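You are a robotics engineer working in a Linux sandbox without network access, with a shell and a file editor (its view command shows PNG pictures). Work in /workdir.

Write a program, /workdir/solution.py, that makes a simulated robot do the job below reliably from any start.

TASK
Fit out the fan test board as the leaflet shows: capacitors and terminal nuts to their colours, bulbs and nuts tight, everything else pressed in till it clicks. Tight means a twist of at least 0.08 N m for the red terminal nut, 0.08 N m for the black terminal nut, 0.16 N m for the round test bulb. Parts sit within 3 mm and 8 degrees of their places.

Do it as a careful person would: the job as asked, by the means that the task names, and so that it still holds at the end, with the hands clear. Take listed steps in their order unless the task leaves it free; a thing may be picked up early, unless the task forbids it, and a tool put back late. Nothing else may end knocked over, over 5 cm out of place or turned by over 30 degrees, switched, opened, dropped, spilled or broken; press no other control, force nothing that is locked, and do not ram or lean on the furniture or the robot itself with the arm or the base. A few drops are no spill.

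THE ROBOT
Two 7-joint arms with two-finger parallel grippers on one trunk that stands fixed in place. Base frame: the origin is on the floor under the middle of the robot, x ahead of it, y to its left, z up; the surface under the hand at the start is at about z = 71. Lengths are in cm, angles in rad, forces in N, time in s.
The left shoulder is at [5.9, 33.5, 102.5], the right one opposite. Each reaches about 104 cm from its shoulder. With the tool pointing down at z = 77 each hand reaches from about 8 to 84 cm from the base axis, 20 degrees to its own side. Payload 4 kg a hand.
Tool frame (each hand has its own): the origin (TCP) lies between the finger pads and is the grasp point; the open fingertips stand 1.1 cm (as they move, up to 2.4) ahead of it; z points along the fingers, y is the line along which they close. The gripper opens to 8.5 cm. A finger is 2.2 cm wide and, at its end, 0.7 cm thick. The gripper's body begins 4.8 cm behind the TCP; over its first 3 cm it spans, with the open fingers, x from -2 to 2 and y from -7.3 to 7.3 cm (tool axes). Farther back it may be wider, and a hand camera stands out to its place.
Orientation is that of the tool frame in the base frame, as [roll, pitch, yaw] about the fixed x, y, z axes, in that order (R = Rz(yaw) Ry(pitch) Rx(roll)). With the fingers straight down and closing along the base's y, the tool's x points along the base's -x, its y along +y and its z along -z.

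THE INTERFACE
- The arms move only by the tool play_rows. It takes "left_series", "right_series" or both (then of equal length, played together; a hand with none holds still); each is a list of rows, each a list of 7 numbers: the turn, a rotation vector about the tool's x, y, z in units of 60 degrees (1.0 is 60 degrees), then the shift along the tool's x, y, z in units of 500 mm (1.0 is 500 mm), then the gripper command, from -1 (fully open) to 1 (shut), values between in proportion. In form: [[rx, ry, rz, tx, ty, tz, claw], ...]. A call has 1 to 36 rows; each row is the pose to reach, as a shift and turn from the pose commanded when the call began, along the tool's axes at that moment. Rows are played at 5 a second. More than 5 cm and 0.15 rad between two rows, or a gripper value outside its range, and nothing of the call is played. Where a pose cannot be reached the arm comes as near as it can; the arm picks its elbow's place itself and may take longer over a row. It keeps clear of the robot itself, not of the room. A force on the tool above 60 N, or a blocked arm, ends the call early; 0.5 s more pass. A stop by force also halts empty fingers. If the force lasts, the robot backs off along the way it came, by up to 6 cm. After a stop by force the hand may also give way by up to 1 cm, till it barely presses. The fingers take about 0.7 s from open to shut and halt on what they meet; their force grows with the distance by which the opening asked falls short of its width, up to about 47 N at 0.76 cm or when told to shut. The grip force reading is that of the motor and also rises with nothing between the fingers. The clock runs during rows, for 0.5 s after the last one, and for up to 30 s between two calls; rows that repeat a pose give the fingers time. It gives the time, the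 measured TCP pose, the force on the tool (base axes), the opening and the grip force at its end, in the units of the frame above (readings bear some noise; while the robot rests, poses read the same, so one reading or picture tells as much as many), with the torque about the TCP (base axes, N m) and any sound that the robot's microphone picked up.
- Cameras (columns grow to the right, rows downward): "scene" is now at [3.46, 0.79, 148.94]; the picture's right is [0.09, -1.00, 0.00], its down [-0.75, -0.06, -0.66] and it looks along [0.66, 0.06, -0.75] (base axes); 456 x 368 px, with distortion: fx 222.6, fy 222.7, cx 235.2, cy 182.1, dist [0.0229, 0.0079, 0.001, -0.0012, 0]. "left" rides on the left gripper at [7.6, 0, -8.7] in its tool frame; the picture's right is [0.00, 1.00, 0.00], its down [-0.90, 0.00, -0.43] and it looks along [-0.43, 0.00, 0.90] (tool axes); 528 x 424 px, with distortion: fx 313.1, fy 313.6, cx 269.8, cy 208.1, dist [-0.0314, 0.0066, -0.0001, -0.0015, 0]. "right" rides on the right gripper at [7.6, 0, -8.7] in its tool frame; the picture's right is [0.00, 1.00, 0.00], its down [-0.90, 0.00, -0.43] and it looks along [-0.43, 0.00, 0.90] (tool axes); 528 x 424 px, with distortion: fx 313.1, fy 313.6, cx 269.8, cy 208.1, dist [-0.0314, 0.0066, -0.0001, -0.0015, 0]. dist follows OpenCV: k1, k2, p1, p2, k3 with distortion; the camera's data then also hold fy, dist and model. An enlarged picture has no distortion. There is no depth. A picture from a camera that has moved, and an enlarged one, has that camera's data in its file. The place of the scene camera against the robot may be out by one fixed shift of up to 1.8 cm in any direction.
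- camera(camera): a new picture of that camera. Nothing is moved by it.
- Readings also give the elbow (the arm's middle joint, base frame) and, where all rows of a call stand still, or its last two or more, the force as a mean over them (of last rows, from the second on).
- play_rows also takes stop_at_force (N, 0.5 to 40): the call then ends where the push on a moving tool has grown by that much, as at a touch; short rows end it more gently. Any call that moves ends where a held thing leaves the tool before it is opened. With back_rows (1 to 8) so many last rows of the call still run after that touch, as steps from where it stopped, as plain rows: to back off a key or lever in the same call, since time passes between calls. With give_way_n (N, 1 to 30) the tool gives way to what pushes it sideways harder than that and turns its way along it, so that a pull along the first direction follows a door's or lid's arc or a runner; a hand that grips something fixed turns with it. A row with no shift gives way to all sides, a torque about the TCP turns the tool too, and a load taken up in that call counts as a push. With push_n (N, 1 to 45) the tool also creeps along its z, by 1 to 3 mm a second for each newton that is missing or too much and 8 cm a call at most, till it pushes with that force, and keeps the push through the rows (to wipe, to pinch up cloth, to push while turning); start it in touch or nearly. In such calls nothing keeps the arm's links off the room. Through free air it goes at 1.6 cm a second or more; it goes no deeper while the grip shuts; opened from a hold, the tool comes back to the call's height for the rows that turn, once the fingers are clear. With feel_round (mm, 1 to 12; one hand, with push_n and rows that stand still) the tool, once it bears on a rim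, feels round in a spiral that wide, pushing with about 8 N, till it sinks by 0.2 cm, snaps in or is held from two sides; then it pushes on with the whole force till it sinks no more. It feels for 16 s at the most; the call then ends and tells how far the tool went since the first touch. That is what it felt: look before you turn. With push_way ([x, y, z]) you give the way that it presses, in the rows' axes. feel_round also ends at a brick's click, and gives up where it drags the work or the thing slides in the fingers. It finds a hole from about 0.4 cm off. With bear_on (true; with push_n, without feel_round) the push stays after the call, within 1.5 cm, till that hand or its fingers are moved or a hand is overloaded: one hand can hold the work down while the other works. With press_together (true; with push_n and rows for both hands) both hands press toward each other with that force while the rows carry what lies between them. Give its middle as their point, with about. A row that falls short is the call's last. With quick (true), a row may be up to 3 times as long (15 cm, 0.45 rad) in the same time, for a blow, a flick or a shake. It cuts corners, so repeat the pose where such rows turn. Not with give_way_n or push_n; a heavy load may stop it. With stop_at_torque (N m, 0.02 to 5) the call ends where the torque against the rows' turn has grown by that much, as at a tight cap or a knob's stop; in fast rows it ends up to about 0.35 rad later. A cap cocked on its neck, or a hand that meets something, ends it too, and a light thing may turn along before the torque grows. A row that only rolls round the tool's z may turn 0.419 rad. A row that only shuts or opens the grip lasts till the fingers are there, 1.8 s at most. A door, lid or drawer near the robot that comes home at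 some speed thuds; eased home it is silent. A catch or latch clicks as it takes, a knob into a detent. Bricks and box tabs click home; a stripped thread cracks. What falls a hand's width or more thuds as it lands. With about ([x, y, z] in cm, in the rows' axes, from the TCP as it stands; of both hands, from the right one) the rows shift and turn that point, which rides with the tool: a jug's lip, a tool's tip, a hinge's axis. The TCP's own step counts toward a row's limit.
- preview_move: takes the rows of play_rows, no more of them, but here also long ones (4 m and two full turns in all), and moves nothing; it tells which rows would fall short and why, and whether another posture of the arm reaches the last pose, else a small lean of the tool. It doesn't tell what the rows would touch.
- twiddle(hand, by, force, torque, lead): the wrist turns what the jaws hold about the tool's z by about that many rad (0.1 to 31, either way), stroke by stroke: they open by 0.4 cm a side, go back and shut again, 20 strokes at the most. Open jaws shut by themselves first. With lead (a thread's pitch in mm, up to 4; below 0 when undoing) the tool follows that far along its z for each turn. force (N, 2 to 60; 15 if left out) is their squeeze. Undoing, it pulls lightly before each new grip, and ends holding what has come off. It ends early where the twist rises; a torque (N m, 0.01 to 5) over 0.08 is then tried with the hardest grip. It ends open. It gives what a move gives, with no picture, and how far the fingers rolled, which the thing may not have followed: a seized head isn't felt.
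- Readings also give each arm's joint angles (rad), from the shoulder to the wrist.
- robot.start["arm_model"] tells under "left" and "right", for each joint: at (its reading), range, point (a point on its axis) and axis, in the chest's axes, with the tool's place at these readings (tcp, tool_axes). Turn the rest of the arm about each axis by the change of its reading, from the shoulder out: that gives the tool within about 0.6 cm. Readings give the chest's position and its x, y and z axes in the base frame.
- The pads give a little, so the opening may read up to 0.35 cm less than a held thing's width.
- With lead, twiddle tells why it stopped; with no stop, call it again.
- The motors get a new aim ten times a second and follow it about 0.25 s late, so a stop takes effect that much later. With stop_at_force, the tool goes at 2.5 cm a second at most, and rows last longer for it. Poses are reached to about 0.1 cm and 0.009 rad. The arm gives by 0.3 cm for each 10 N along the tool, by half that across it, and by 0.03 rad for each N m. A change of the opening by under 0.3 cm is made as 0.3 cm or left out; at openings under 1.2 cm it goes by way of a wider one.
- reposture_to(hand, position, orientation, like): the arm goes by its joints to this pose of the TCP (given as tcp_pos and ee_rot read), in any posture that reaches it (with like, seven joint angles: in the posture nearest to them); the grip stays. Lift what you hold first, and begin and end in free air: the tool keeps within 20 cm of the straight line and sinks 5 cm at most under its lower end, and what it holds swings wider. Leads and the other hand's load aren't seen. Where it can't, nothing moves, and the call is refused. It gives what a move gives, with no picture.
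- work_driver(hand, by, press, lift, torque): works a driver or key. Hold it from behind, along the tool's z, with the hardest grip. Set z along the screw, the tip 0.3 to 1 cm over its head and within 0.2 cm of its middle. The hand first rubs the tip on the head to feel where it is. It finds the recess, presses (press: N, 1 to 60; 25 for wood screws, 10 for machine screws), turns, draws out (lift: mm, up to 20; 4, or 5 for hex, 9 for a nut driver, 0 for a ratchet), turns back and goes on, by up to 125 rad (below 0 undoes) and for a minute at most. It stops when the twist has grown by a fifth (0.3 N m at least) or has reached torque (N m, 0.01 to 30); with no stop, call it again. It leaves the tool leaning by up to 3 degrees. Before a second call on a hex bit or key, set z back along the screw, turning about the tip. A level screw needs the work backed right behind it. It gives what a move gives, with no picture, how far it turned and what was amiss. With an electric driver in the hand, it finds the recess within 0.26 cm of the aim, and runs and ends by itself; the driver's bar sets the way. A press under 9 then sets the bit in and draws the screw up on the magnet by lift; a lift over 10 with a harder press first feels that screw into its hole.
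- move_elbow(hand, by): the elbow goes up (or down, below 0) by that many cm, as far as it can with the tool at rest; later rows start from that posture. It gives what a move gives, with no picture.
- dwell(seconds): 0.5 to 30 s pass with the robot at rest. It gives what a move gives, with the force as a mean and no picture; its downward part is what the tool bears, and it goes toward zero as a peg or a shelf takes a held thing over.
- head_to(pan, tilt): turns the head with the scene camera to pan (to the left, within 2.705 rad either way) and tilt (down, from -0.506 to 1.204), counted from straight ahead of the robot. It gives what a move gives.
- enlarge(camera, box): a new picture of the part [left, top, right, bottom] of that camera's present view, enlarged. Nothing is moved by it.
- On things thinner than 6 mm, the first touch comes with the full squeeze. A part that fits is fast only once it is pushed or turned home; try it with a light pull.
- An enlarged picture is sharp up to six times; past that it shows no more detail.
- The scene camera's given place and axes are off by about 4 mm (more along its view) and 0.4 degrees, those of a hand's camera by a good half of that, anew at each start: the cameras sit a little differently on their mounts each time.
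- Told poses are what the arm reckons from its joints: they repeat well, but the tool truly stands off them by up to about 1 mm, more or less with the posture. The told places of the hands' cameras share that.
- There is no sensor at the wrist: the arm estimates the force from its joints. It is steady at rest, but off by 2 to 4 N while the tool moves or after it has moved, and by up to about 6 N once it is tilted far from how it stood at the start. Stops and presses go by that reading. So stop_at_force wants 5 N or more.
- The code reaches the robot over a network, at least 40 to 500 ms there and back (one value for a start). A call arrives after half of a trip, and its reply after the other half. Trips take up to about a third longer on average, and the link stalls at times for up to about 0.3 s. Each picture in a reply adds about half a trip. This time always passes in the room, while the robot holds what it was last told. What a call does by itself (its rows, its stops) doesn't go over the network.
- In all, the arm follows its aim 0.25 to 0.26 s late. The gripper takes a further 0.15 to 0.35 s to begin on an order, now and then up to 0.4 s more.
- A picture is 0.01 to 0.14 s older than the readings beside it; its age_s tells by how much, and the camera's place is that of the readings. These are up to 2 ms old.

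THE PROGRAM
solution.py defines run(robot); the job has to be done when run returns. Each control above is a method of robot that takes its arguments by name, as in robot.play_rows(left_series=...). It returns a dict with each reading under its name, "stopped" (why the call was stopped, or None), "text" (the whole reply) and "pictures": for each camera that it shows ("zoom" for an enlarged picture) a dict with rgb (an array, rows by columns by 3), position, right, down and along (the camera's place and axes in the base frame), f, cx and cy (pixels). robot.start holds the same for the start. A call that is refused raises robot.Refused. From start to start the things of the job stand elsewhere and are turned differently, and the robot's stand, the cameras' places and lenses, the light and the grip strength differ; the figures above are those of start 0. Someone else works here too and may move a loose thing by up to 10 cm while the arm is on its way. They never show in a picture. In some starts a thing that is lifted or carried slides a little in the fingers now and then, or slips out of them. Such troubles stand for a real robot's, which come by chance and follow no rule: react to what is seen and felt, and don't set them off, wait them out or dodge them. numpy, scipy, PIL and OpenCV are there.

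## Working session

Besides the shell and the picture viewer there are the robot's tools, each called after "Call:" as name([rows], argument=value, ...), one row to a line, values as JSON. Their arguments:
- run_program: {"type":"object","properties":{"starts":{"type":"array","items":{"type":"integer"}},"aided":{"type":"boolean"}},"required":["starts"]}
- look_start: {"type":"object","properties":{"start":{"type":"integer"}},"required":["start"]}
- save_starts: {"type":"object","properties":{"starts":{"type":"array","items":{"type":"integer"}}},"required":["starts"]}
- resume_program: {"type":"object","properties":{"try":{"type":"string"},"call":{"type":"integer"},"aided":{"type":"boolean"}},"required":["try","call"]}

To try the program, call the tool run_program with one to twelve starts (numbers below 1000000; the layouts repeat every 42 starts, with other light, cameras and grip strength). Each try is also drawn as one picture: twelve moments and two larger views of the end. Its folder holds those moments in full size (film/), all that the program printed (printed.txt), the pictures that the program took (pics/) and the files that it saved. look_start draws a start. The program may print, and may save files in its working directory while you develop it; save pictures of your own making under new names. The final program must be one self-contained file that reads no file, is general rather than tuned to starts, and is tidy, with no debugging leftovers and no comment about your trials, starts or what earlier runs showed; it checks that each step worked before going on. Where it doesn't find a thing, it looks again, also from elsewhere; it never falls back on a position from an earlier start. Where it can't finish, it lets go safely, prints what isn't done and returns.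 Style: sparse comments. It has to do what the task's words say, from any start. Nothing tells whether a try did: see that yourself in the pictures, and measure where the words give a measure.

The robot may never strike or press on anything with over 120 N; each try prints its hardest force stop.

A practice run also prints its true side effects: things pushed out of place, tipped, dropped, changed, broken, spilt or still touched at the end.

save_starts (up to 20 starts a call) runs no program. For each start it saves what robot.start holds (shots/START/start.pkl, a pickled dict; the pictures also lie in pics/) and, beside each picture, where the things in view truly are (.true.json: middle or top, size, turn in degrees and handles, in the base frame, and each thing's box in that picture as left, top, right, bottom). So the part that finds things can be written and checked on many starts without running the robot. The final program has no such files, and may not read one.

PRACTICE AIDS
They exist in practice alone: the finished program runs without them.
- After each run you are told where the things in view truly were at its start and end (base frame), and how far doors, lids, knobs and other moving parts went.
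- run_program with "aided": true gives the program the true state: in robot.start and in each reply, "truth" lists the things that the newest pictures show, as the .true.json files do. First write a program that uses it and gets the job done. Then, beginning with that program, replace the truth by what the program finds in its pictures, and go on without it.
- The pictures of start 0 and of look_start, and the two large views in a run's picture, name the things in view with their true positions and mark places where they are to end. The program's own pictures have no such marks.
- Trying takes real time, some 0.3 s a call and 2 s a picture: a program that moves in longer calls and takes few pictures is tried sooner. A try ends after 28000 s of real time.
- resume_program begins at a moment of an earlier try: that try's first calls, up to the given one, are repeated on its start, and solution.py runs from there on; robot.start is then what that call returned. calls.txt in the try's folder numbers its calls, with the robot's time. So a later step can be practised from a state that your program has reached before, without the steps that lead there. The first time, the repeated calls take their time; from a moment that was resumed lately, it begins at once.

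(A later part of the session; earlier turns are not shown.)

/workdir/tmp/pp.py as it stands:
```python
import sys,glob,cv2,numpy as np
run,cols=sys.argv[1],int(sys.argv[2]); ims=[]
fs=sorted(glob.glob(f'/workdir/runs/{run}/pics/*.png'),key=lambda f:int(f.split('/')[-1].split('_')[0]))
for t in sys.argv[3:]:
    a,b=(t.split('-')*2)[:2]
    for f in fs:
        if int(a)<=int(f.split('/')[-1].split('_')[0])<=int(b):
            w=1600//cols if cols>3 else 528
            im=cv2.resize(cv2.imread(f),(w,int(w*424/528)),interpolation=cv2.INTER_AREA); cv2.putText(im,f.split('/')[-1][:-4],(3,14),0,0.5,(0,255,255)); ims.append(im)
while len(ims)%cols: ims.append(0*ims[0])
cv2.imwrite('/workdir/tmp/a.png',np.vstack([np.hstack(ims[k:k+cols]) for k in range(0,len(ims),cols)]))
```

```bash
cd /workdir; sed -n 466,820p solution.py
```

```text
# ---------------------------------------------------------------- vision

def colour_table():
    r, g, b = np.meshgrid(*[np.arange(4.0, 256, 8) + 10] * 3, indexing="ij")
    rg, gb, light = np.log(r / g).ravel(), np.log(g / b).ravel(), np.log((r + g + b) / 3).ravel()
    grain = 3 / np.exp(light) + 0.11 * ((np.maximum(r, g).ravel() - 238) / 16).clip(0, 1)
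    table = []
    for u, v, su, sv, dark, bright in PALETTE.values():
        far = ((rg - u) / np.hypot(su, grain)) ** 2 + ((gb - v) / np.hypot(sv, grain)) ** 2
        beyond = np.maximum(np.log(dark + 10) - light, light - np.log(bright + 10)).clip(0) / 0.15
        table.append(1 / (1 + (far / 2.5) ** 2 + beyond ** 2))
    return np.array(table, np.float32)


LIKE = colour_table()


def colour_index(rgb):
    k = np.minimum(rgb, 255).astype(np.int32) >> 3
    return (k[..., 0] << 10) + (k[..., 1] << 5) + k[..., 2]


def white_balance(rgb):
    """The gains that turn a picture's brightest unsaturated pixels white."""
    pixels = np.float32(rgb[rgb.max(2) < 250])
    light = np.log(pixels[pixels.sum(1) >= np.percentile(pixels.sum(1), 95)] + 1)
    return np.exp((0.005, -0.01, 0) - np.median(light - light.mean(1, keepdims=True), 0))


class View:
    """An undistorted picture with its camera's pose and what stood before the lens."""

    def __init__(self, picture, T=None, balance=(1, 1, 1), blinds=()):
        self.f, self.centre = picture["f"], np.array([picture["cx"], picture["cy"]])
        self.T = told_pose(picture) if T is None else T
        self.blinds = list(blinds)
        rgb = picture["rgb"]
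        if "dist" in picture:
            told, wanted = (np.c_[np.diag([self.f, fy, 1])[:, :2], [*self.centre, 1]] for fy in (picture["fy"], self.f))
            rgb = cv2.undistort(rgb, told, np.array(picture["dist"]), None, wanted)
        self.rgb = cv2.GaussianBlur(rgb.astype(np.float32) * np.float32(balance), (0, 0), 0.7)
        self.size = np.array(rgb.shape[1::-1])

    @property
    def eye(self):
        return self.T[:3, 3]

    def project(self, P):
        c = (P - self.eye) @ self.T[:3, :3]
        return c[..., :2] / np.maximum(c[..., 2:], 0.1) * self.f + self.centre

    def shows(self, uv, border=5):
        return ((uv > border) & (uv < self.size - border)).all(-1)

    def sample(self, uv):
        grid = np.float32(uv.reshape(len(uv), -1, 2))
        return cv2.remap(self.rgb, grid, None, cv2.INTER_LINEAR, borderMode=cv2.BORDER_REPLICATE).reshape(
            *uv.shape[:-1], 3)

    def profiles(self, X, M, steps, apart):
        """The colours on three lines side by side through each point X along M, and the middle line's pixels."""
        uv = self.project(X)
        across = (self.project(X + 0.01 * M) - uv) * 100
        aside = (unit(across[:, ::-1] * [1, -1]) * apart)[:, None, None] * np.array([-1, 0, 1])[:, None, None]
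        line = uv[:, None] + across[:, None] * steps[:, None]
        return self.sample(line[:, None] + aside), line

    def colours(self, P):
        return self.sample(self.project(P)) if len(P) else np.zeros((0, 3))

    def likeness(self, P, colour):
        return LIKE[colour, colour_index(self.colours(P))]

    def clear(self, P, others, margin=-0.08):
        """Which points are in the picture and hidden by none of the other things."""
        seen = self.shows(self.project(P))
        for shape, T in [*self.blinds, *others]:
            back = inv(T)
            seen[seen] = ~shape.hides(apply(back, P[seen]), apply(back, self.eye), margin)
        return seen


def told_pose(picture):
    return pose(turn(rotvec(np.stack([picture[k] for k in ("right", "down", "along")], 1))), picture["position"])


def in_line(shape, T, view, others):
    """Those of the other things that stand near the line of sight."""
    to = apply(T, shape.middle) - view.eye
    return [(s, U) for s, U in others if U is not T
            and np.linalg.norm(np.cross(apply(U, s.middle) - view.eye, unit(to))) < s.reach + shape.reach]


def open_edges(shape, T, view, others, every):
    """Caps the edges' roles: at 0 where they are hidden, at a crease where a white part lies behind its own outline."""
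    eye = apply(inv(T), view.eye)
    P, M, role, colour = shape.contour(eye, every)
    seen = role > 0
    lifted = P[seen] + M[seen] * 0.04 * (role[seen] == 3)[:, None] + unit(eye - P[seen]) * 0.15
    seen[seen] = ~shape.hides(lifted, eye) & view.clear(apply(T, lifted), others)
    inner = seen & (role == 3) & (colour == COLOURS.index("white")) & (shape.reach < 5)
    inner[inner] = shape.hides(2 * (P + 0.15 * M)[inner] - eye, eye)
    return 3 * seen - 2 * inner


def find_edges(view, X, M, role, colour, span):
    """For each model edge point, how far out along its normal the picture's edge lies, and how sure that is."""
    pixel = np.linalg.norm(X - view.eye, axis=1).mean() / view.f
    n = int(np.clip(span / pixel, 3, 12))
    step = max(pixel, span / n)
    s = np.arange(-n - 3, n + 4) * step
    lines, line = view.profiles(X, M, s, 1.5 * step / pixel)
    profile = lines.mean(1)
    rise = np.linalg.norm(profile[:, 2:] - profile[:, :-2], axis=-1)
    a, b, c = rise[:, 1:-3], rise[:, 2:-2], rise[:, 3:-1]
    like = LIKE[colour[:, None], colour_index(profile)]
    inner, outer = np.maximum(like[:, :-6], like[:, 1:-5]), np.minimum(like[:, 6:], like[:, 5:-1])
    tint = (0.15 + 0.85 * inner) * np.where(role[:, None] == 1, 0.15 + 0.85 * outer,
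                                            1 - 0.5 * outer * (colour[:, None] > 0))
    contrast = b / (profile[:, 3:-3].mean(-1) + 30)
    worth = ((b >= c) & (b > a)) * tint * ((contrast - 0.03) / 0.15).clip(0, 1)
    k = (worth * contrast ** 0.3 * np.exp(-0.5 * (s[3:-3] / (0.7 * span + 0.5 * pixel)) ** 2)).argmax(1)
    i = np.arange(len(X))
    offset = s[3:-3][k] + step * (0.5 * (a - c)[i, k] / np.minimum((a - 2 * b + c)[i, k], -1e-6)).clip(-1, 1)
    return offset, worth[i, k] * view.shows(line[i, k + 3]), pixel


def belief(shift_by, turn_by, axes=np.eye(3)):
    """The information matrix of a pose known to within these shifts and turns about the given axes."""
    info = np.zeros((6, 6))
    for k, spread in ((0, shift_by), (3, turn_by)):
        info[k:k + 3, k:k + 3] = axes / (np.ones(3) * spread) ** 2 @ axes.T
    return info


def fit(shape, T, views, spans, info, others=(), every=1, play=0.04, mount=None):
    """Moves the shape onto the pictures' edges. With mount, the cameras' common error is solved for too."""
    first, nudges = T, np.zeros((len(views), 2))
    others = [in_line(shape, T, v, others) for v in views]
    size, drift = 12 + 2 * len(views), np.zeros(6)
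    for n, span in enumerate(spans):
        if n % 3 == 0:
            seen = [open_edges(shape, T, v, o, every) for v, o in zip(views, others)]
        centre, rows = apply(T, shape.middle), [np.zeros((0, size + 3))]
        for k, view in enumerate(views):
            U = moved(T, view.T[:3, :2] @ nudges[k])
            P, M, role, colour = shape.contour(apply(inv(U), view.eye), every)
            role = np.minimum(role, seen[k])
            use = role > 0
            if use.sum() < 3:
                continue
            X, M, axes = apply(U, P[use]), M[use] @ T[:3, :3].T, view.T[:3, :3]
            offset, worth, pixel = find_edges(view, X, M, role[use], colour[use], span)
            row = np.zeros((len(X), size + 3))
            row[:, :3], row[:, 3:6] = M, np.cross(X - centre, M)
            row[:, 6:9], row[:, 9:12] = -M @ axes, -np.cross(X - view.eye, M) @ axes
            row[:, 12 + 2 * k:14 + 2 * k] = M @ axes[:, :2]
            row[:, -3], row[:, -1] = offset, 0.3 * span + 0.5 * pixel
            row[:, -2] = worth * np.where(role[use] == 1, 0.3, 1) * every / (pixel + 0.04 + 0.3 * span) ** 2
            rows.append(row)
        rows = np.vstack(rows)
        J, (offset, worth, scale) = rows[:, :size], rows[:, size:].T
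        prior = np.diag(np.r_[np.zeros(6), np.full(6, 1e12 if mount is None else 0), np.full(size - 12, play ** -2)])
        prior[:6, :6] = info
        prior[6:12, 6:12] += 0 if mount is None else mount
        pull = -prior @ np.r_[centre - apply(first, shape.middle), rotvec(T[:3, :3] @ first[:3, :3].T), drift,
                              nudges.ravel()]
        d, weight = np.zeros(size), worth
        for _ in range(4):
            d = np.linalg.solve(J.T @ (J * weight[:, None]) + prior, J.T @ (weight * offset) + pull)
            weight = worth / (1 + ((offset - J @ d) / scale) ** 2) ** 2
        T = pose(turn(d[3:6]), centre + d[:3]) @ moved(T, -centre)
        nudges += d[12:].reshape(-1, 2)
        if mount is not None:
            drift += d[6:12]
            for view in views:
                view.T = view.T @ pose(turn(d[9:12]), d[6:9])
    return T


def judge(shape, T, views, others=(), colour=None):
    """How well the pictures bear out the shape at this pose, from 0 to 1."""
    edge, skin, spill = np.zeros((3, 2)) + [0, 2]
    for view in views:
        near, eye = in_line(shape, T, view, others), apply(inv(T), view.eye)
        P, M, role, hue = shape.contour(eye)
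        role = np.minimum(role, open_edges(shape, T, view, near, 1))
        if np.count_nonzero(role) < 3:
            continue
        P, M, role, hue = (a[role > 0] for a in (P, M, role, hue))
        X, M = apply(T, P), M @ T[:3, :3].T
        offset, worth, pixel = find_edges(view, X, M, role, hue, 0.12)
        weight = np.where(role == 1, 0.15, 1)
        edge += weight @ (worth ** 0.5 * np.exp(-(offset / (0.07 + 0.6 * pixel)) ** 2)), weight.sum()
        beside = (X + M * (0.15 + 2 * pixel))[(role == 3) & (hue == colour)]
        beside = beside[view.clear(beside, near)]
        spill += view.likeness(beside, colour).sum(), len(beside)
        P, hue = shape.skin[:, :3], shape.skin[:, 6].astype(int)
        facing = (unit(eye - P) * shape.skin[:, 3:6]).sum(1)
        use = (facing > 0.15) & ~shape.hides(P + unit(eye - P) * 0.1, eye) & view.clear(apply(T, P), near)
        weight = (facing * shape.skin[:, 7])[use]
        skin += weight @ view.likeness(apply(T, P[use]), hue[use]), weight.sum()
    return edge[0] / (edge[1] + 3) * skin[0] / skin[1] * (1 - 0.3 * spill[0] / spill[1])


def support(shape, T, view, others, doubt=1.0, leeway=0.05):
    """Whatever the colours: the length of the shape's edges that a close picture shows, less what it lacks."""
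    P, M, role, _ = shape.contour(apply(inv(T), view.eye))
    role = np.minimum(role, open_edges(shape, T, view, in_line(shape, T, view, others), 1))
    if np.count_nonzero(role) < 3:
        return -99.0
    X, M, role = apply(T, P[role > 0]), M[role > 0] @ T[:3, :3].T, role[role > 0]
    pixel = np.linalg.norm(X - view.eye, axis=1).mean() / view.f
    s = np.arange(-6, 7) * max(pixel, 0.02)
    lines = view.profiles(X, M, s, 2.5 * s[7] / pixel)[0]
    profile = lines.mean(1)
    rise = np.linalg.norm(profile[:, 2:] - profile[:, :-2], axis=-1)
    peak, astray = rise[:, 1:-1], 1.2 * np.linalg.norm(lines[:, 2, 2:-2] - lines[:, 0, 2:-2], axis=-1)
    found = ((peak >= rise[:, 2:]) & (peak > rise[:, :-2])) * peak ** 2 / (peak ** 2 + astray ** 2 + 1e-9)
    found *= ((peak / (profile[:, 2:-2].mean(-1) + 30) - 0.012) / 0.06).clip(0, 1) * np.exp(-(s[2:-2] / leeway) ** 2)
    gain, loss = np.array([(0, 0), (1, 0.05), (3.8, 1.6), (2.9, 1.4)])[role].T
    return shape.step * np.where(np.abs(M @ view.T[:3, 0]) > 0.8, 0.5, 1) @ (gain * found.max(1) - doubt * loss)


def slopes(image):
    """Per pixel, the squared strength of the edge, and its direction as a vector at twice the angle."""
    gx, gy = (cv2.Sobel(image, cv2.CV_32F, *d, scale=0.25) for d in ((1, 0), (0, 1)))
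    xx, xy, yy = (gx * gx).sum(2), (gx * gy).sum(2), (gy * gy).sum(2)
    return xx + yy, np.dstack([xx - yy, 2 * xy])


def has_slid(shape, before, T, view):
    """Whether the edges of a held part, at T in the earlier picture, have shifted in the later one."""
    middle = apply(inv(before.T) @ T, shape.middle)
    cells = np.stack(np.meshgrid(np.arange(-150, 150), np.arange(-195, 195), 0), -1)[:, :, 0]
    plane, fields = middle + cells * shape.reach / 130, []
    for v in (before, view):
        strength, heading = slopes(cv2.GaussianBlur(np.log(v.sample(v.project(apply(v.T, plane))) + 20), (0, 0), 1.3))
        fields.append(heading / (strength[..., None] + 0.0016))
    P = apply(before.T, plane[1::3, 1::3].reshape(-1, 3) * (1 + 1.5 / middle[2]))
    on_part = shape.hides(apply(inv(T), 2 * P - before.eye), apply(inv(T), before.eye), -0.07)
    on_part &= before.clear(P, [], -0.15)
    pattern = fields[0] * np.kron(on_part.reshape(130, 100), np.ones((3, 3), np.float32))[..., None]
    match = cv2.matchTemplate(fields[1], pattern[45:-45, 4:-4], cv2.TM_CCORR) / ((pattern ** 2).sum() + 1e-6)
    return match[44:47, 3:6].max() < max(0.91 * match.max(), 0.2)


class Cues:
    """Maps of a picture for the search: one for each colour and one for each direction of edge."""

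    PAD, BINS = 70, 8

    def __init__(self, view, slack):
        self.view = view
        layers = [LIKE[k, colour_index(view.rgb)] for k in range(len(COLOURS))]
        strength, heading = slopes(view.rgb)
        strength = ((np.sqrt(strength) / (view.rgb.mean(2) + 30) - 0.04) / 0.25).clip(0, 1)
        heading = 0.5 * np.arctan2(heading[..., 1], heading[..., 0])
        for k in range(self.BINS):
            layers.append(strength * np.cos(heading - np.float32(k * np.pi / self.BINS)) ** 8)
        free = np.ones(view.rgb.shape[:2], np.uint8)
        for shape, T in view.blinds:
            for corners in shape.corners:
                if (apply(inv(view.T) @ T, corners)[:, 2] > 1).all():
                    cv2.fillConvexPoly(free, cv2.convexHull(np.int32(view.project(apply(T, corners)))), 0)
        self.free = np.pad(cv2.erode(free, np.ones((5, 5), np.uint8)), self.PAD) > 0
        self.maps = np.stack([np.where(self.free, np.pad(cv2.GaussianBlur(m, (0, 0), slack), self.PAD) * 255, 70)
                              .astype(np.uint8) for m in layers])

    def cells(self, P):
        uv = np.rint(self.view.project(P)).astype(int).clip(-self.PAD, self.view.size + self.PAD - 1) + self.PAD
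        return uv[..., 1] * self.free.shape[1] + uv[..., 0]

    def probes(self, shape, R, centre, colour, every):
        """For the shape at centre in each turn R: cells to read, and their weights as edge, skin and surroundings."""
        view = self.view
        eye = (view.eye - centre) @ R + shape.middle
        P, M, role, hue = shape.contour(eye, every)
        skin = shape.skin[::(every + 1) // 2]
        facing = (unit(eye[:, None] - skin[:, :3]) * skin[:, 3:6]).sum(-1).clip(0) * (skin[:, 6] > 0) * skin[:, 7]
        X, beside, on = (centre + (Q - shape.middle) @ R.transpose(0, 2, 1) for Q in (P, P + 0.45 * M, skin[:, :3]))
        d = view.project(beside) - view.project(X)
        heading = np.rint(np.arctan2(d[..., 1], d[..., 0]) / np.pi * self.BINS).astype(int) % self.BINS
        for Q, layer, weight in ((X, len(COLOURS) + heading, np.array([0, 0.2, 1, 1])[role]),
                                 (on, skin[:, 6].astype(int), facing), (beside, colour, (role == 3) * (hue == colour))):
            weight = np.float32(weight * view.shows(view.project(Q)))
            keep = np.argsort(-weight, 1)[:, :max(1, (weight > 0).sum(1).max())]
            yield (np.take_along_axis(a, keep, 1) for a in (self.cells(Q) + layer * self.free.size, weight))


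def scan(shape, colour, R, centres, cues, every, gate=0.0):
    """Scores of the shape for each place of its middle and each turn."""
    scores = np.zeros((len(centres), len(R)), np.float32)
    cells = np.array([c.cells(centres) for c in cues], int)
    seen = np.array([c.free.take(k) for c, k in zip(cues, cells)])
    like = np.array([c.maps[colour].take(k) for c, k in zip(cues, cells)]) / 255
    likely = np.nonzero((like * seen).sum(0) > gate * np.maximum(seen.sum(0), min(2, len(cues))) - 1e-9)[0]
    tiles = (centres[likely, :2] // 6) @ [1, 1000]
    for tile in np.unique(tiles):
        i = likely[tiles == tile]
        middle, sums = centres[i].mean(0), np.zeros((2, 3, len(i), len(R)), np.float32)
        for c, cell, counts in zip(cues, cells[:, i], seen[:, i] | (gate == 0)):
            if counts.any():
                for n, (probe, weight) in enumerate(c.probes(shape, R, middle, colour, every)):
                    found = c.maps.take((cell[counts] - c.cells(middle))[:, None, None] + probe, mode="clip")
                    sums[0, n, counts] += np.einsum("nkp,kp->nk", found, weight) / 255
                    sums[1, n, counts] += weight.sum(1)
        edge, skin, spill = sums[0] / (sums[1] + 3)
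        scores[i] = edge * skin * (1 - 0.5 * spill)
    return scores


def grid(centre, radius, step):
    steps = np.arange(-radius, radius + 1e-6, step)
    return np.stack(np.meshgrid(steps, steps, 0), -1).reshape(-1, 3) + centre


def locate(shape, colour, T, views, radius, swivel, others=()):
    """Seeks a large level thing within radius and swivel of the pose T; gives its score and its pose."""
    colour, R = COLOURS.index(colour), about(EZ, np.arange(-swivel, swivel + 1, 3) * DEG) @ T[:3, :3]
    centres = grid(apply(T, shape.middle), radius, 0.8)
    scores = scan(shape, colour, R, centres, [Cues(v, 2.0) for v in views], 5)
    found = []
    for _ in range(3 + swivel // 45):
        n, k = np.unravel_index(scores.argmax(), scores.shape)
        scores[np.linalg.norm(centres - centres[n], axis=1) < 2 + swivel / 45] *= R[:, 0] @ R[k, 0] < 0.8
        U = fit(shape, pose(R[k], centres[n] - R[k] @ shape.middle), views, (1.2, 1, 0.7, 0.5, 0.3, 0.2),
                belief((3, 3, 0.05), (0.001, 0.001, 0.1)), others, 2, 0.15)
        found.append((judge(shape, U, views, others, colour), U))
    return max(found, key=lambda f: f[0] + 0.015 * f[1][:3, 0] @ T[:3, 0])


def guesses(kind, places, cues, most):
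    """The likeliest poses of a part. Places lists how it may rest, how that leans, and on which ground points."""
    shape, found = kind.shape, []
    for rest, lean, ground in places:
        on_axis = abs(rest[2, 2]) > 0.99
        R = lean @ yaws(360 if on_axis and kind.round else 12, 180 if on_axis else 360) @ rest
        centres = ground + lean[:, 2] * ((shape.middle - shape.points) @ rest[2]).max()
        scores = scan(shape, kind.colour, R, centres, cues, 3, 0.3)
        alike = np.einsum("aij,bij->ab", R, R) > 1 + 2 * np.cos(40 * DEG)
        for _ in range(most):
            if scores.max(initial=0) < 0.03:
                break
            n, k = np.unravel_index(scores.argmax(), scores.shape)
            found.append((scores[n, k], pose(R[k], centres[n] - R[k] @ shape.middle)))
            scores[np.linalg.norm(centres - centres[n], axis=1) < 1.5] *= ~alike[k]
    best = []
    for _, T in sorted(found, key=lambda f: -f[0]):
        if len(best) < most and all(np.any(np.greater(kind.differ(T, U), (0.7, 0.2))) for U in best):
            best.append(T)
    return best


# ---------------------------------------------------------------- arms
```

View /workdir/tmp/a.png

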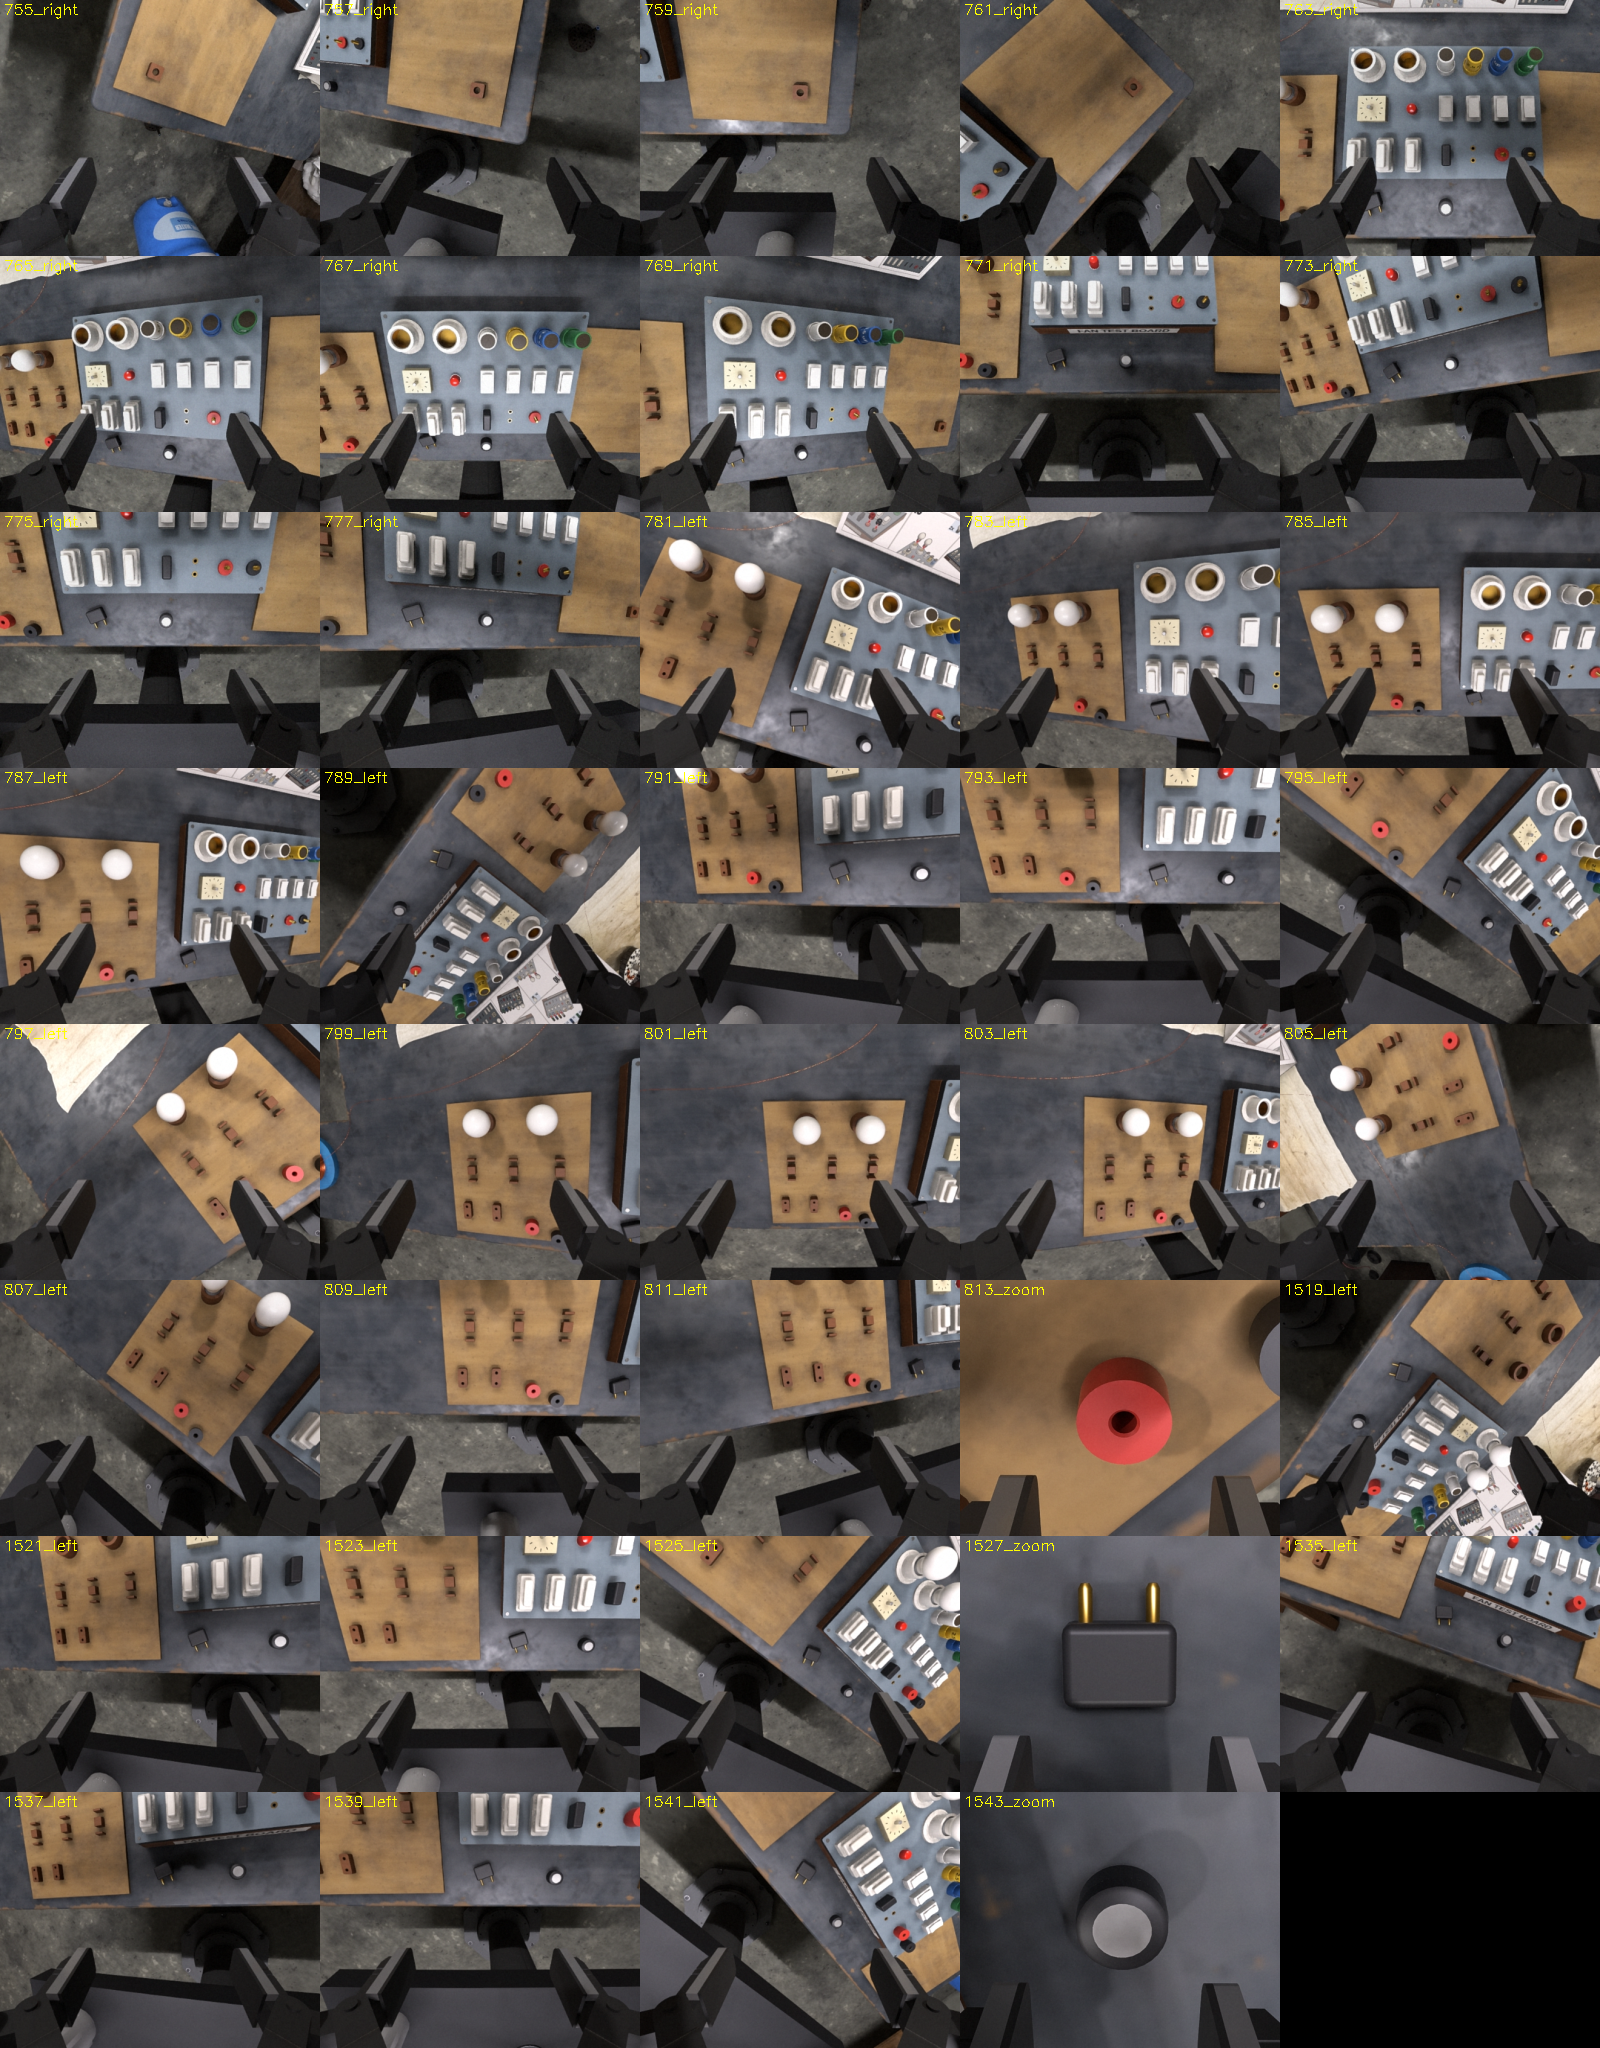

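```bash
cd /workdir; python3 tmp/pp.py 032_start38 6 14-29 254-395 && echo ok
```

```text
ok
```

View /workdir/tmp/a.png

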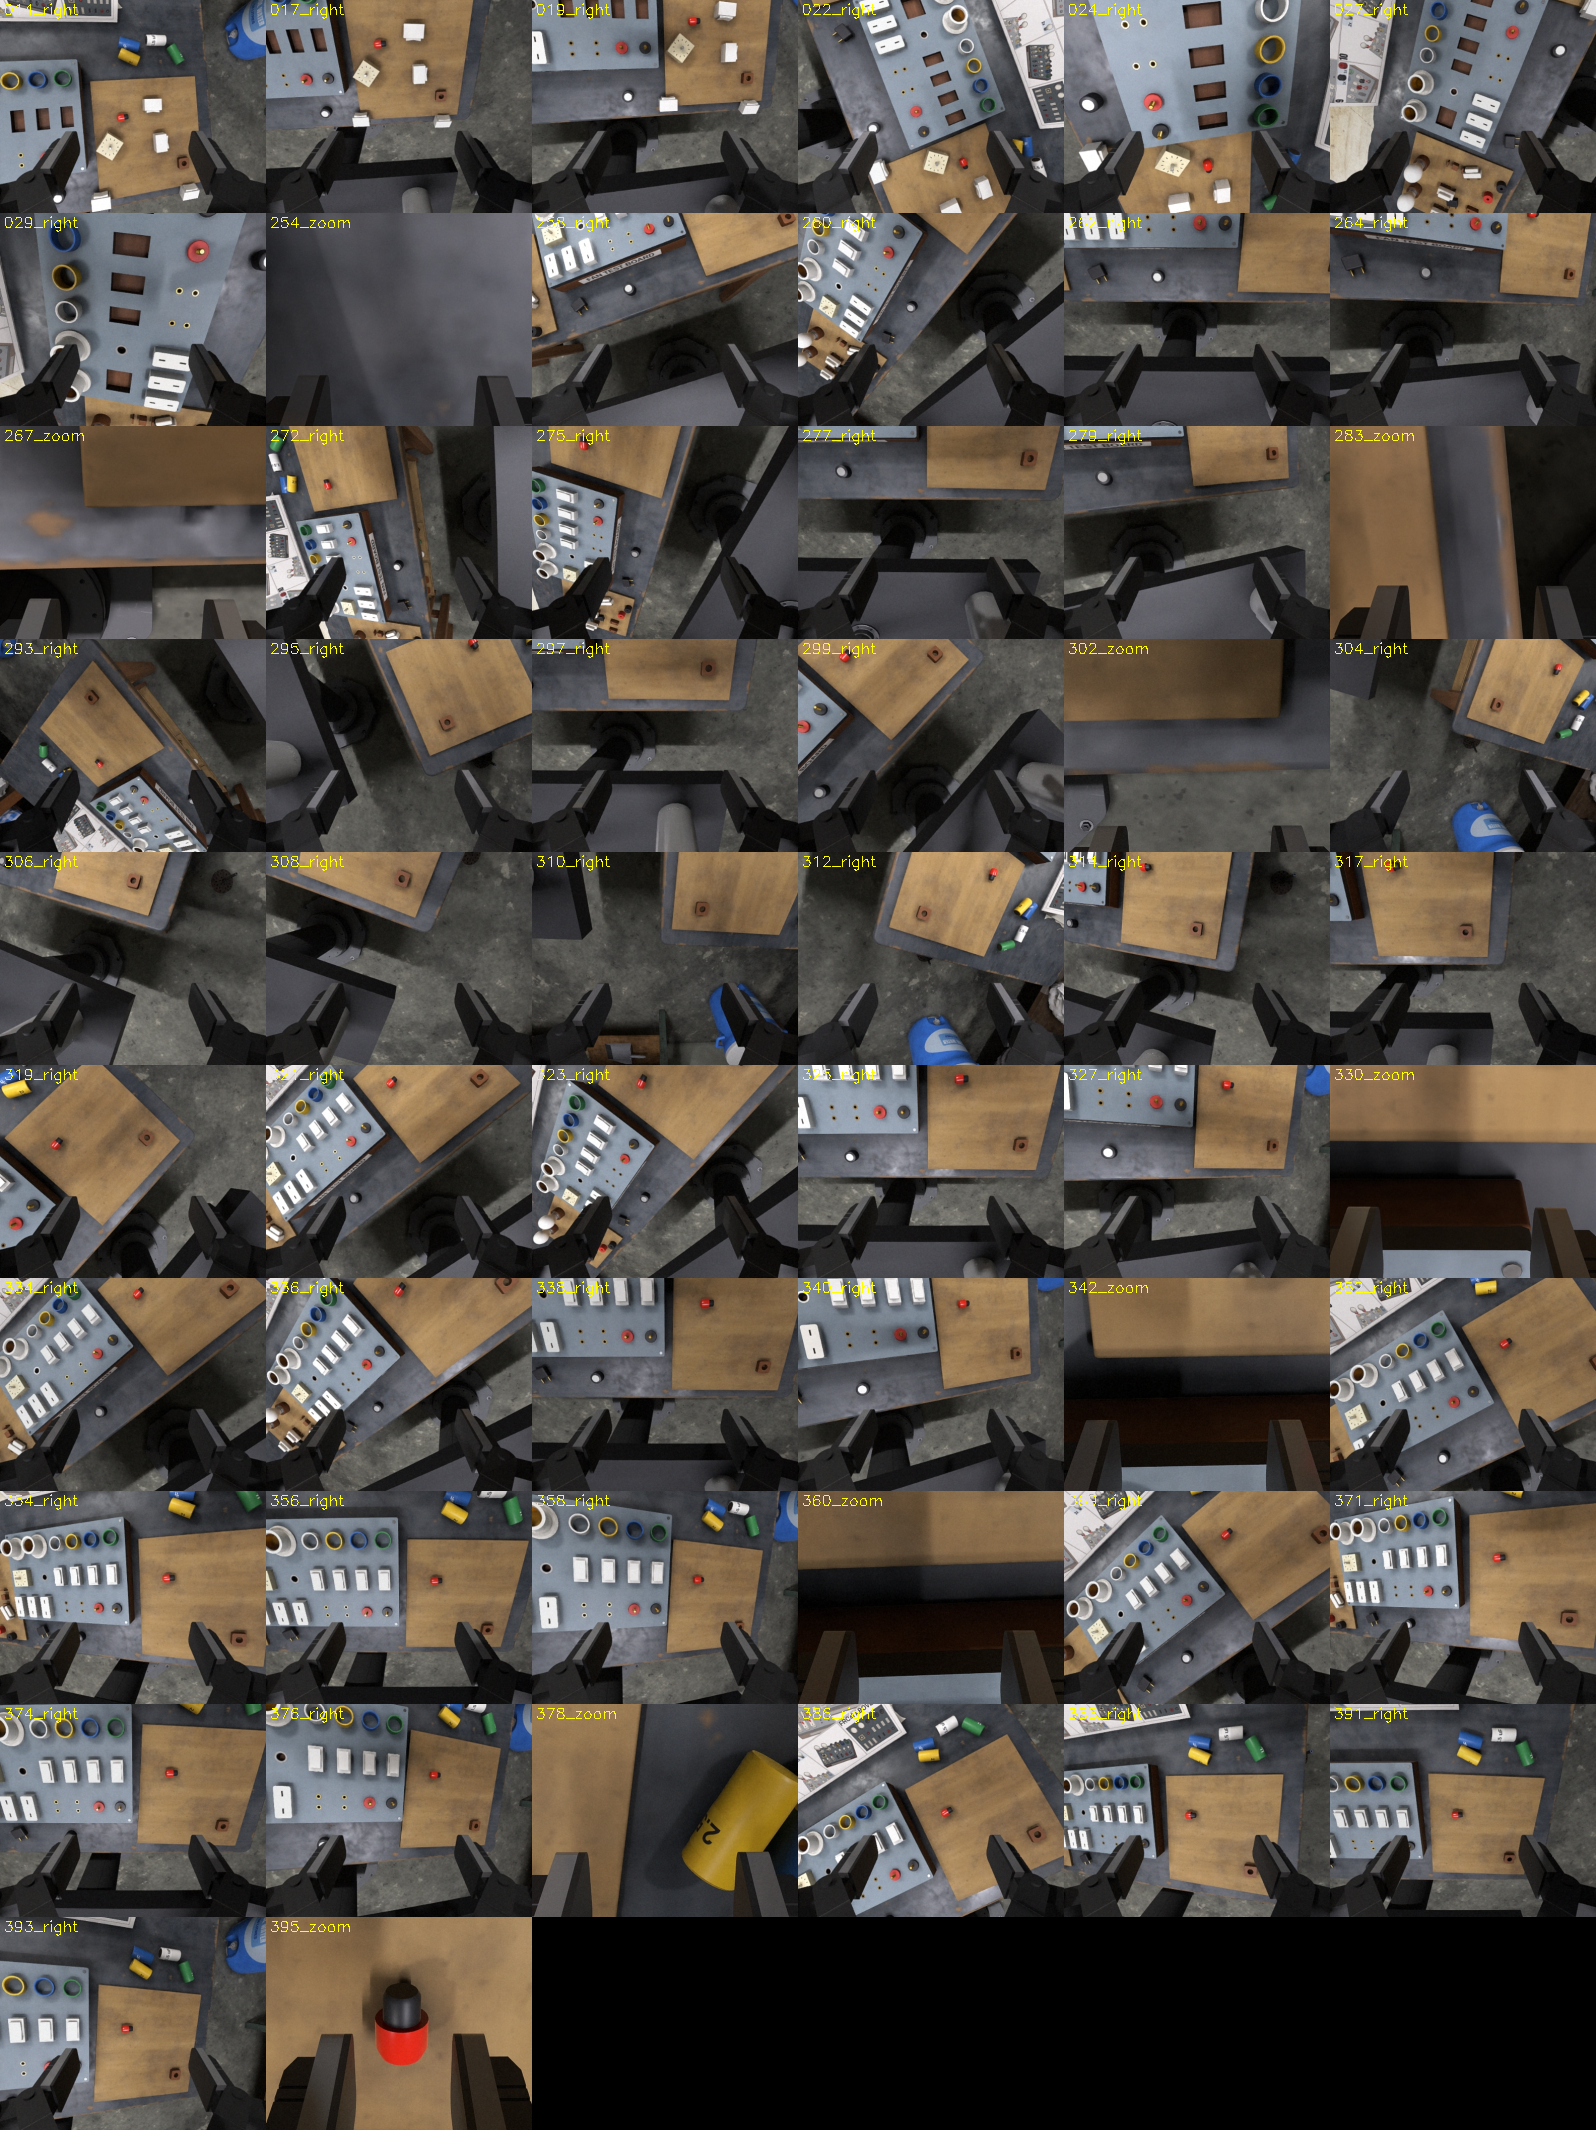

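```bash
cd /workdir; cat dev/lib.py; cat runs/032_start38/pics/258_right.json; echo; cat runs/032_start38/pics/000_scene.json; echo; ls shots | tr '\n' ' '; ls data; grep -n "#D" dev/e_bench.py dev/g_job.py | cut -c1-200
```

```text
import sys; sys.path.insert(0,'/workdir/dev')
import os
for _f in os.environ.get('PARTS','a_geom b_models c_vision d_arm e_bench f_plan').split():
    exec(compile(open(f'/workdir/dev/{_f}.py').read(),_f,'exec'))
from mont import mont
from ds import load
import time,pickle
def draw(v,items,sc=1,crop=None,others=(),cols=None):
    im=np.clip(v.rgb[...,::-1],0,255).astype('u1'); o=np.zeros(2)
    if crop is not None:
        c,r=crop; u=v.project(np.array(c)); px=int(r*v.f/np.linalg.norm(c-v.eye)); o=np.round(u-px); im=cv2.warpAffine(im,np.float32([[1,0,-o[0]],[0,1,-o[1]]]),(2*px,2*px)); sc=sc/(2*px)
    im=cv2.resize(im,None,fx=sc,fy=sc,interpolation=cv2.INTER_CUBIC).copy()
    for k,(sh,T) in enumerate(items):
        seen=open_edges(sh,T,v,in_line(sh,T,v,others),1); P,M,role,_=sh.contour(apply(inv(T),v.eye)); role=np.minimum(role,seen); seen=role>0
        for q,r in zip(v.project(apply(T,P[seen]))-o,role[seen]):
            cv2.circle(im,(int((q[0]+.5)*sc*16-8),int((q[1]+.5)*sc*16-8)),14,cols[k] if cols else [0,(255,255,0),(0,255,255),(0,255,0)][r],-1,cv2.LINE_AA,4)
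    return im
def eul(T): return Rotation.from_matrix(T[:3,:3]).as_euler('xyz',degrees=True).round(1)
np.set_printoptions(suppress=True,precision=2,linewidth=170)
def calibrated(k,zoom=False):
    D=load(k); B=shift(*D['B'][:2],75.5); BS=board_shape(); out={}
    for side in('right','left'):
        vs=[View(w['pics'][0]) for w in D['views'] if w['side']==side]; T0=vs[0].T
        T=fit(BS,B,vs,(.5,.4,.3,.2,.15,.1),belief((1,1,.05),(.002,.002,.1)),mount=belief(.2,.004),every=2)
        E=inv(T0)@vs[0].T
        cols=[]
        for v in vs:
            P=apply(T,BS.skin[BS.skin[:,6]==COLOURS.index('plate'),:3]); uv=v.project(P); cols.append(v.sample(uv[v.shows(uv)&(uv[:,1]<250)]) if (v.shows(uv)&(uv[:,1]<250)).any() else np.zeros((0,3)))
        c=np.median(np.log(np.vstack(cols)+1)-np.log(np.vstack(cols)+1).mean(1,keepdims=True),0); bal=np.exp(np.array([-0.045,0,0.043])-c)
        out[side]=[]
        for w in D['views']:
            if w['side']==side:
                for p in (w['pics'][1:] if zoom else w['pics'][:1]):
                    out[side].append(View(p,told_pose(p)@E,bal,[(hand_shape(8.5),w['T'])] if 'hand_shape' in globals() else []))
        out[side+'B']=T
    return D,out
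NAMES={'white rocker module':'rocker','cream regulator module':'regulator','black regulator knob':'knob','red neon lens':'lens','porcelain fuse carrier':'fuse','black shorting link':'link','red terminal nut':'red nut','black terminal nut':'black nut','round test bulb':'bulb',**{c+' test capacitor':c+' capacitor' for c in RING_COLOURS}}
ALL=[n for n in KINDS for _ in range(dict(rocker=4,fuse=3,link=2,bulb=2).get(n,1))]
{"position": [25.61, -10.12, 105.93], "right": [-0.3191, -0.9407, -0.1153], "down": [-0.9394, 0.33, -0.0934], "along": [0.1258, 0.0785, -0.989], "f": 313.1, "cx": 269.8, "cy": 208.1, "fy": 313.6, "dist": [-0.0314, 0.0066, -0.0001, -0.0015, 0], "model": "radial", "age_s": 0.038}
{"position": [2.52, -1.2, 147.85], "right": [-0.1463, -0.9892, 0.0], "down": [-0.818, 0.121, -0.5624], "along": [0.5563, -0.0823, -0.8269], "f": 176.7, "cx": 235.2, "cy": 182.1, "fy": 176.8, "dist": [0.0229, 0.0079, 0.001, -0.0012, 0], "model": "radial", "age_s": 0.034}
0 1 10 11 110 12 13 14 15 16 17 18 19 2 20 21 22 23 24 25 26 27 28 29 3 30 31 4 5 6 68 7 8 9 b0.pkl
b1.pkl
b10.pkl
b11.pkl
b12.pkl
b13.pkl
b14.pkl
b15.pkl
b16.pkl
b17.pkl
b18.pkl
b19.pkl
b2.pkl
b3.pkl
b4.pkl
b5.pkl
b6.pkl
b7.pkl
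b8.pkl
b9.pkl
hands.pkl
s0.pkl
s1.pkl
s10.pkl
s11.pkl
s12.pkl
s13.pkl
s14.pkl
s15.pkl
s16.pkl
s17.pkl
s18.pkl
s19.pkl
s2.pkl
s3.pkl
s4.pkl
s5.pkl
s6.pkl
s7.pkl
s8.pkl
s9.pkl
dev/e_bench.py:134:                note('  mat', side, score, found[0], (found[1] - T)[:2, 3])  #D
dev/e_bench.py:164:                part.score = score  #D
dev/e_bench.py:165:        self.left_over = found  #D
dev/e_bench.py:220:    if faith < 0 or vote < 0: note('  FAITH', part.kind.name, faith, vote)  #D
dev/e_bench.py:247:    RATIO[:] = [rank(T) for T in stayed]  #D
dev/e_bench.py:256:        RATIO.extend([rank(slid), rank(sagged)])  #D
dev/e_bench.py:274:RATIO = []  #D
dev/g_job.py:71:            note('board', found[-1][0], found[-1][1][:3, 3], RATIO)  #D
dev/g_job.py:87:        note('origin', self.bench.origin[:3, 3], 'leaflet', score, (leaflet - self.bench.origin)[:2, 3])  #D
dev/g_job.py:102:        note('calib', arm.side, (inv(before) @ views[0].T)[:3, 3], rotvec((inv(before) @ views[0].T)[:3, :3]) / DEG, board[:3, 3], eul(board), judge(BOARD, board, views))  #D
dev/g_job.py:115:        note('mat', bench.mats[arm.side][:3, 3], RATIO, 'origin', bench.origin[:3, 3])  #D
dev/g_job.py:117:        note('found', *[f'{p.kind.name[:5]}{p.centre.round(1)}{p.score:.2f}' if p.T is not None else p.kind.name + ' MISSING' for p in bench.parts if p.kind.name in STOCK[arm.side]]) 
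dev/g_job.py:118:        snap('survey', views[:7], bench.things())  #D
dev/g_job.py:121:        if restore(self): return  #D
dev/g_job.py:138:            note('  board moved', (board - bench.board)[:3, 3], eul(board))  #D
dev/g_job.py:142:        note('inspect', spot, 'missing', [p.kind.name for p in bench.parts if p.T is None and p.bay is None])  #D
dev/g_job.py:143:        snap('inspect', views, bench.things())  #D
dev/g_job.py:171:        note('  in hand', judge(kind.shape, T, [view], others, kind.colour), arm.doubt, doubt, np.round(GATE, 2) if arm.doubt != 'new' else '', np.round(RATIO, 1), (apply(T, kind.shap
dev/g_job.py:172:        snap('hand', [view], [(kind.shape, T)], others)  #D
dev/g_job.py:193:        note('  board', score, (board @ job.seat - bench.board @ job.seat)[:3, 3], eul(board)[2])  #D
dev/g_job.py:194:        snap('board', [view], [(BOARD, board), *held], others)  #D
dev/g_job.py:204:        note('  board again', score, board[:3, 3], eul(board))  #D
dev/g_job.py:215:            note('  BAD WIDTH', arm.width, grasp.width)  #D
dev/g_job.py:244:        note('  sees', judge(kind.shape, T, [view], others, kind.colour), np.round(kind.differ(step.T, T), 2))  #D
dev/g_job.py:245:        snap('pick', [view], [(kind.shape, T)], others)  #D
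dev/g_job.py:269:        note('  taker sees', judge(shape, T, [view], (), kind.colour), (apply(T, shape.middle) - apply(believed, shape.middle)) @ taker.T[:3, :3])  #D
dev/g_job.py:270:        snap('taker', [view], [(shape, T)])  #D
dev/g_job.py:276:        note('  SWUNG', judge(shape, T, [view], (), kind.colour), np.round(kind.differ(T, believed), 2))  #D
dev/g_job.py:317:        plan_note(None, step)  #D
dev/g_job.py:333:        note(' > nudge', arm.side, start[:3, 3], way)  #D
dev/g_job.py:375:            note('  aim', (arm.T - over(0.25))[:3, 3], gap(arm.T, over(0.25))[1] / DEG)  #D
dev/g_job.py:377:            note('  TOUCH', job.kind.name, self.height(arm, job), 'of', job.depth, (arm.T - over(0))[:2, 3])  #D
dev/g_job.py:383:                note('  FELT', self.height(arm, job), (arm.T - over(0))[:2, 3])  #D
dev/g_job.py:409:            note('  PUSHED', job.kind.name, (inv(self.bench.board @ job.seat) @ arm.load)[:3, 3], angle(arm.load[:3, 2], EZ) / DEG, self.clicked, arm.reading('contact_force'))  #D
dev/g_job.py:440:        note('  thumb touches', touch, 'expected', job.proud)  #D
dev/g_job.py:444:                note('  THUMB', job.kind.name, arm.side, tilts[k], force, (inv(bench.board) @ arm.T - home)[:3, 3], self.clicked, arm.reading('contact_force'))  #D
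dev/g_job.py:464:            note('  THREAD', gap(start, arm.T)[1], 'height', self.height(arm, job), (axis - apply(arm.load, job.kind.shape.middle))[:2])  #D
dev/g_job.py:480:        note('  turn', arm.side, first, last, _, round(angle(grasp.G[:3, 2], -EZ) / DEG))  #D
dev/g_job.py:514:                note('  STROKE', by, job.turned, arm.T[2, 3] - hold()[2, 3], arm.width, arm.reading('moment'), arm.reading('contact_force'), arm.reading('grasp_force'))  #D
dev/g_job.py:524:        note('  SCREWED', job.kind.name, job.turned, job.done)  #D
dev/g_job.py:576:        note('  ways', [(round(float(c), 1), p.kind.name) for c, p, _ in ways])  #D
dev/g_job.py:588:        note('  RELAXED', part.setbacks, step.cost)  #D
dev/g_job.py:602:        plan_note(job, step)  #D
dev/g_job.py:617:            plan_note(job, step)  #D
dev/g_job.py:655:        checkpoint(self, job)  #D
dev/g_job.py:668:                note('SETBACK', sys.exc_info()[1] if isinstance(sys.exc_info()[1], Setback) else traceback.format_exc())  #D
dev/g_job.py:690:                if skip(job): continue  #D
dev/g_job.py:695:        checkpoint(self, None)  #D
dev/g_job.py:704:    begin(robot)  #D
```

Call:
save_starts(starts=[32,33,34,35,36,37,38,39,40,41])

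```text
shots/32: start.pkl, pics/000_scene.true.json, pics/000_right.true.json, pics/000_left.true.json
shots/33: start.pkl, pics/000_scene.true.json, pics/000_right.true.json, pics/000_left.true.json
shots/34: start.pkl, pics/000_scene.true.json, pics/000_right.true.json, pics/000_left.true.json
shots/35: start.pkl, pics/000_scene.true.json, pics/000_right.true.json, pics/000_left.true.json
shots/36: start.pkl, pics/000_scene.true.json, pics/000_right.true.json, pics/000_left.true.json
shots/37: start.pkl, pics/000_scene.true.json, pics/000_right.true.json, pics/000_left.true.json
shots/38: start.pkl, pics/000_scene.true.json, pics/000_right.true.json, pics/000_left.true.json
shots/39: start.pkl, pics/000_scene.true.json, pics/000_right.true.json, pics/000_left.true.json
shots/40: start.pkl, pics/000_scene.true.json, pics/000_right.true.json, pics/000_left.true.json
shots/41: start.pkl, pics/000_scene.true.json, pics/000_right.true.json, pics/000_left.true.json
```

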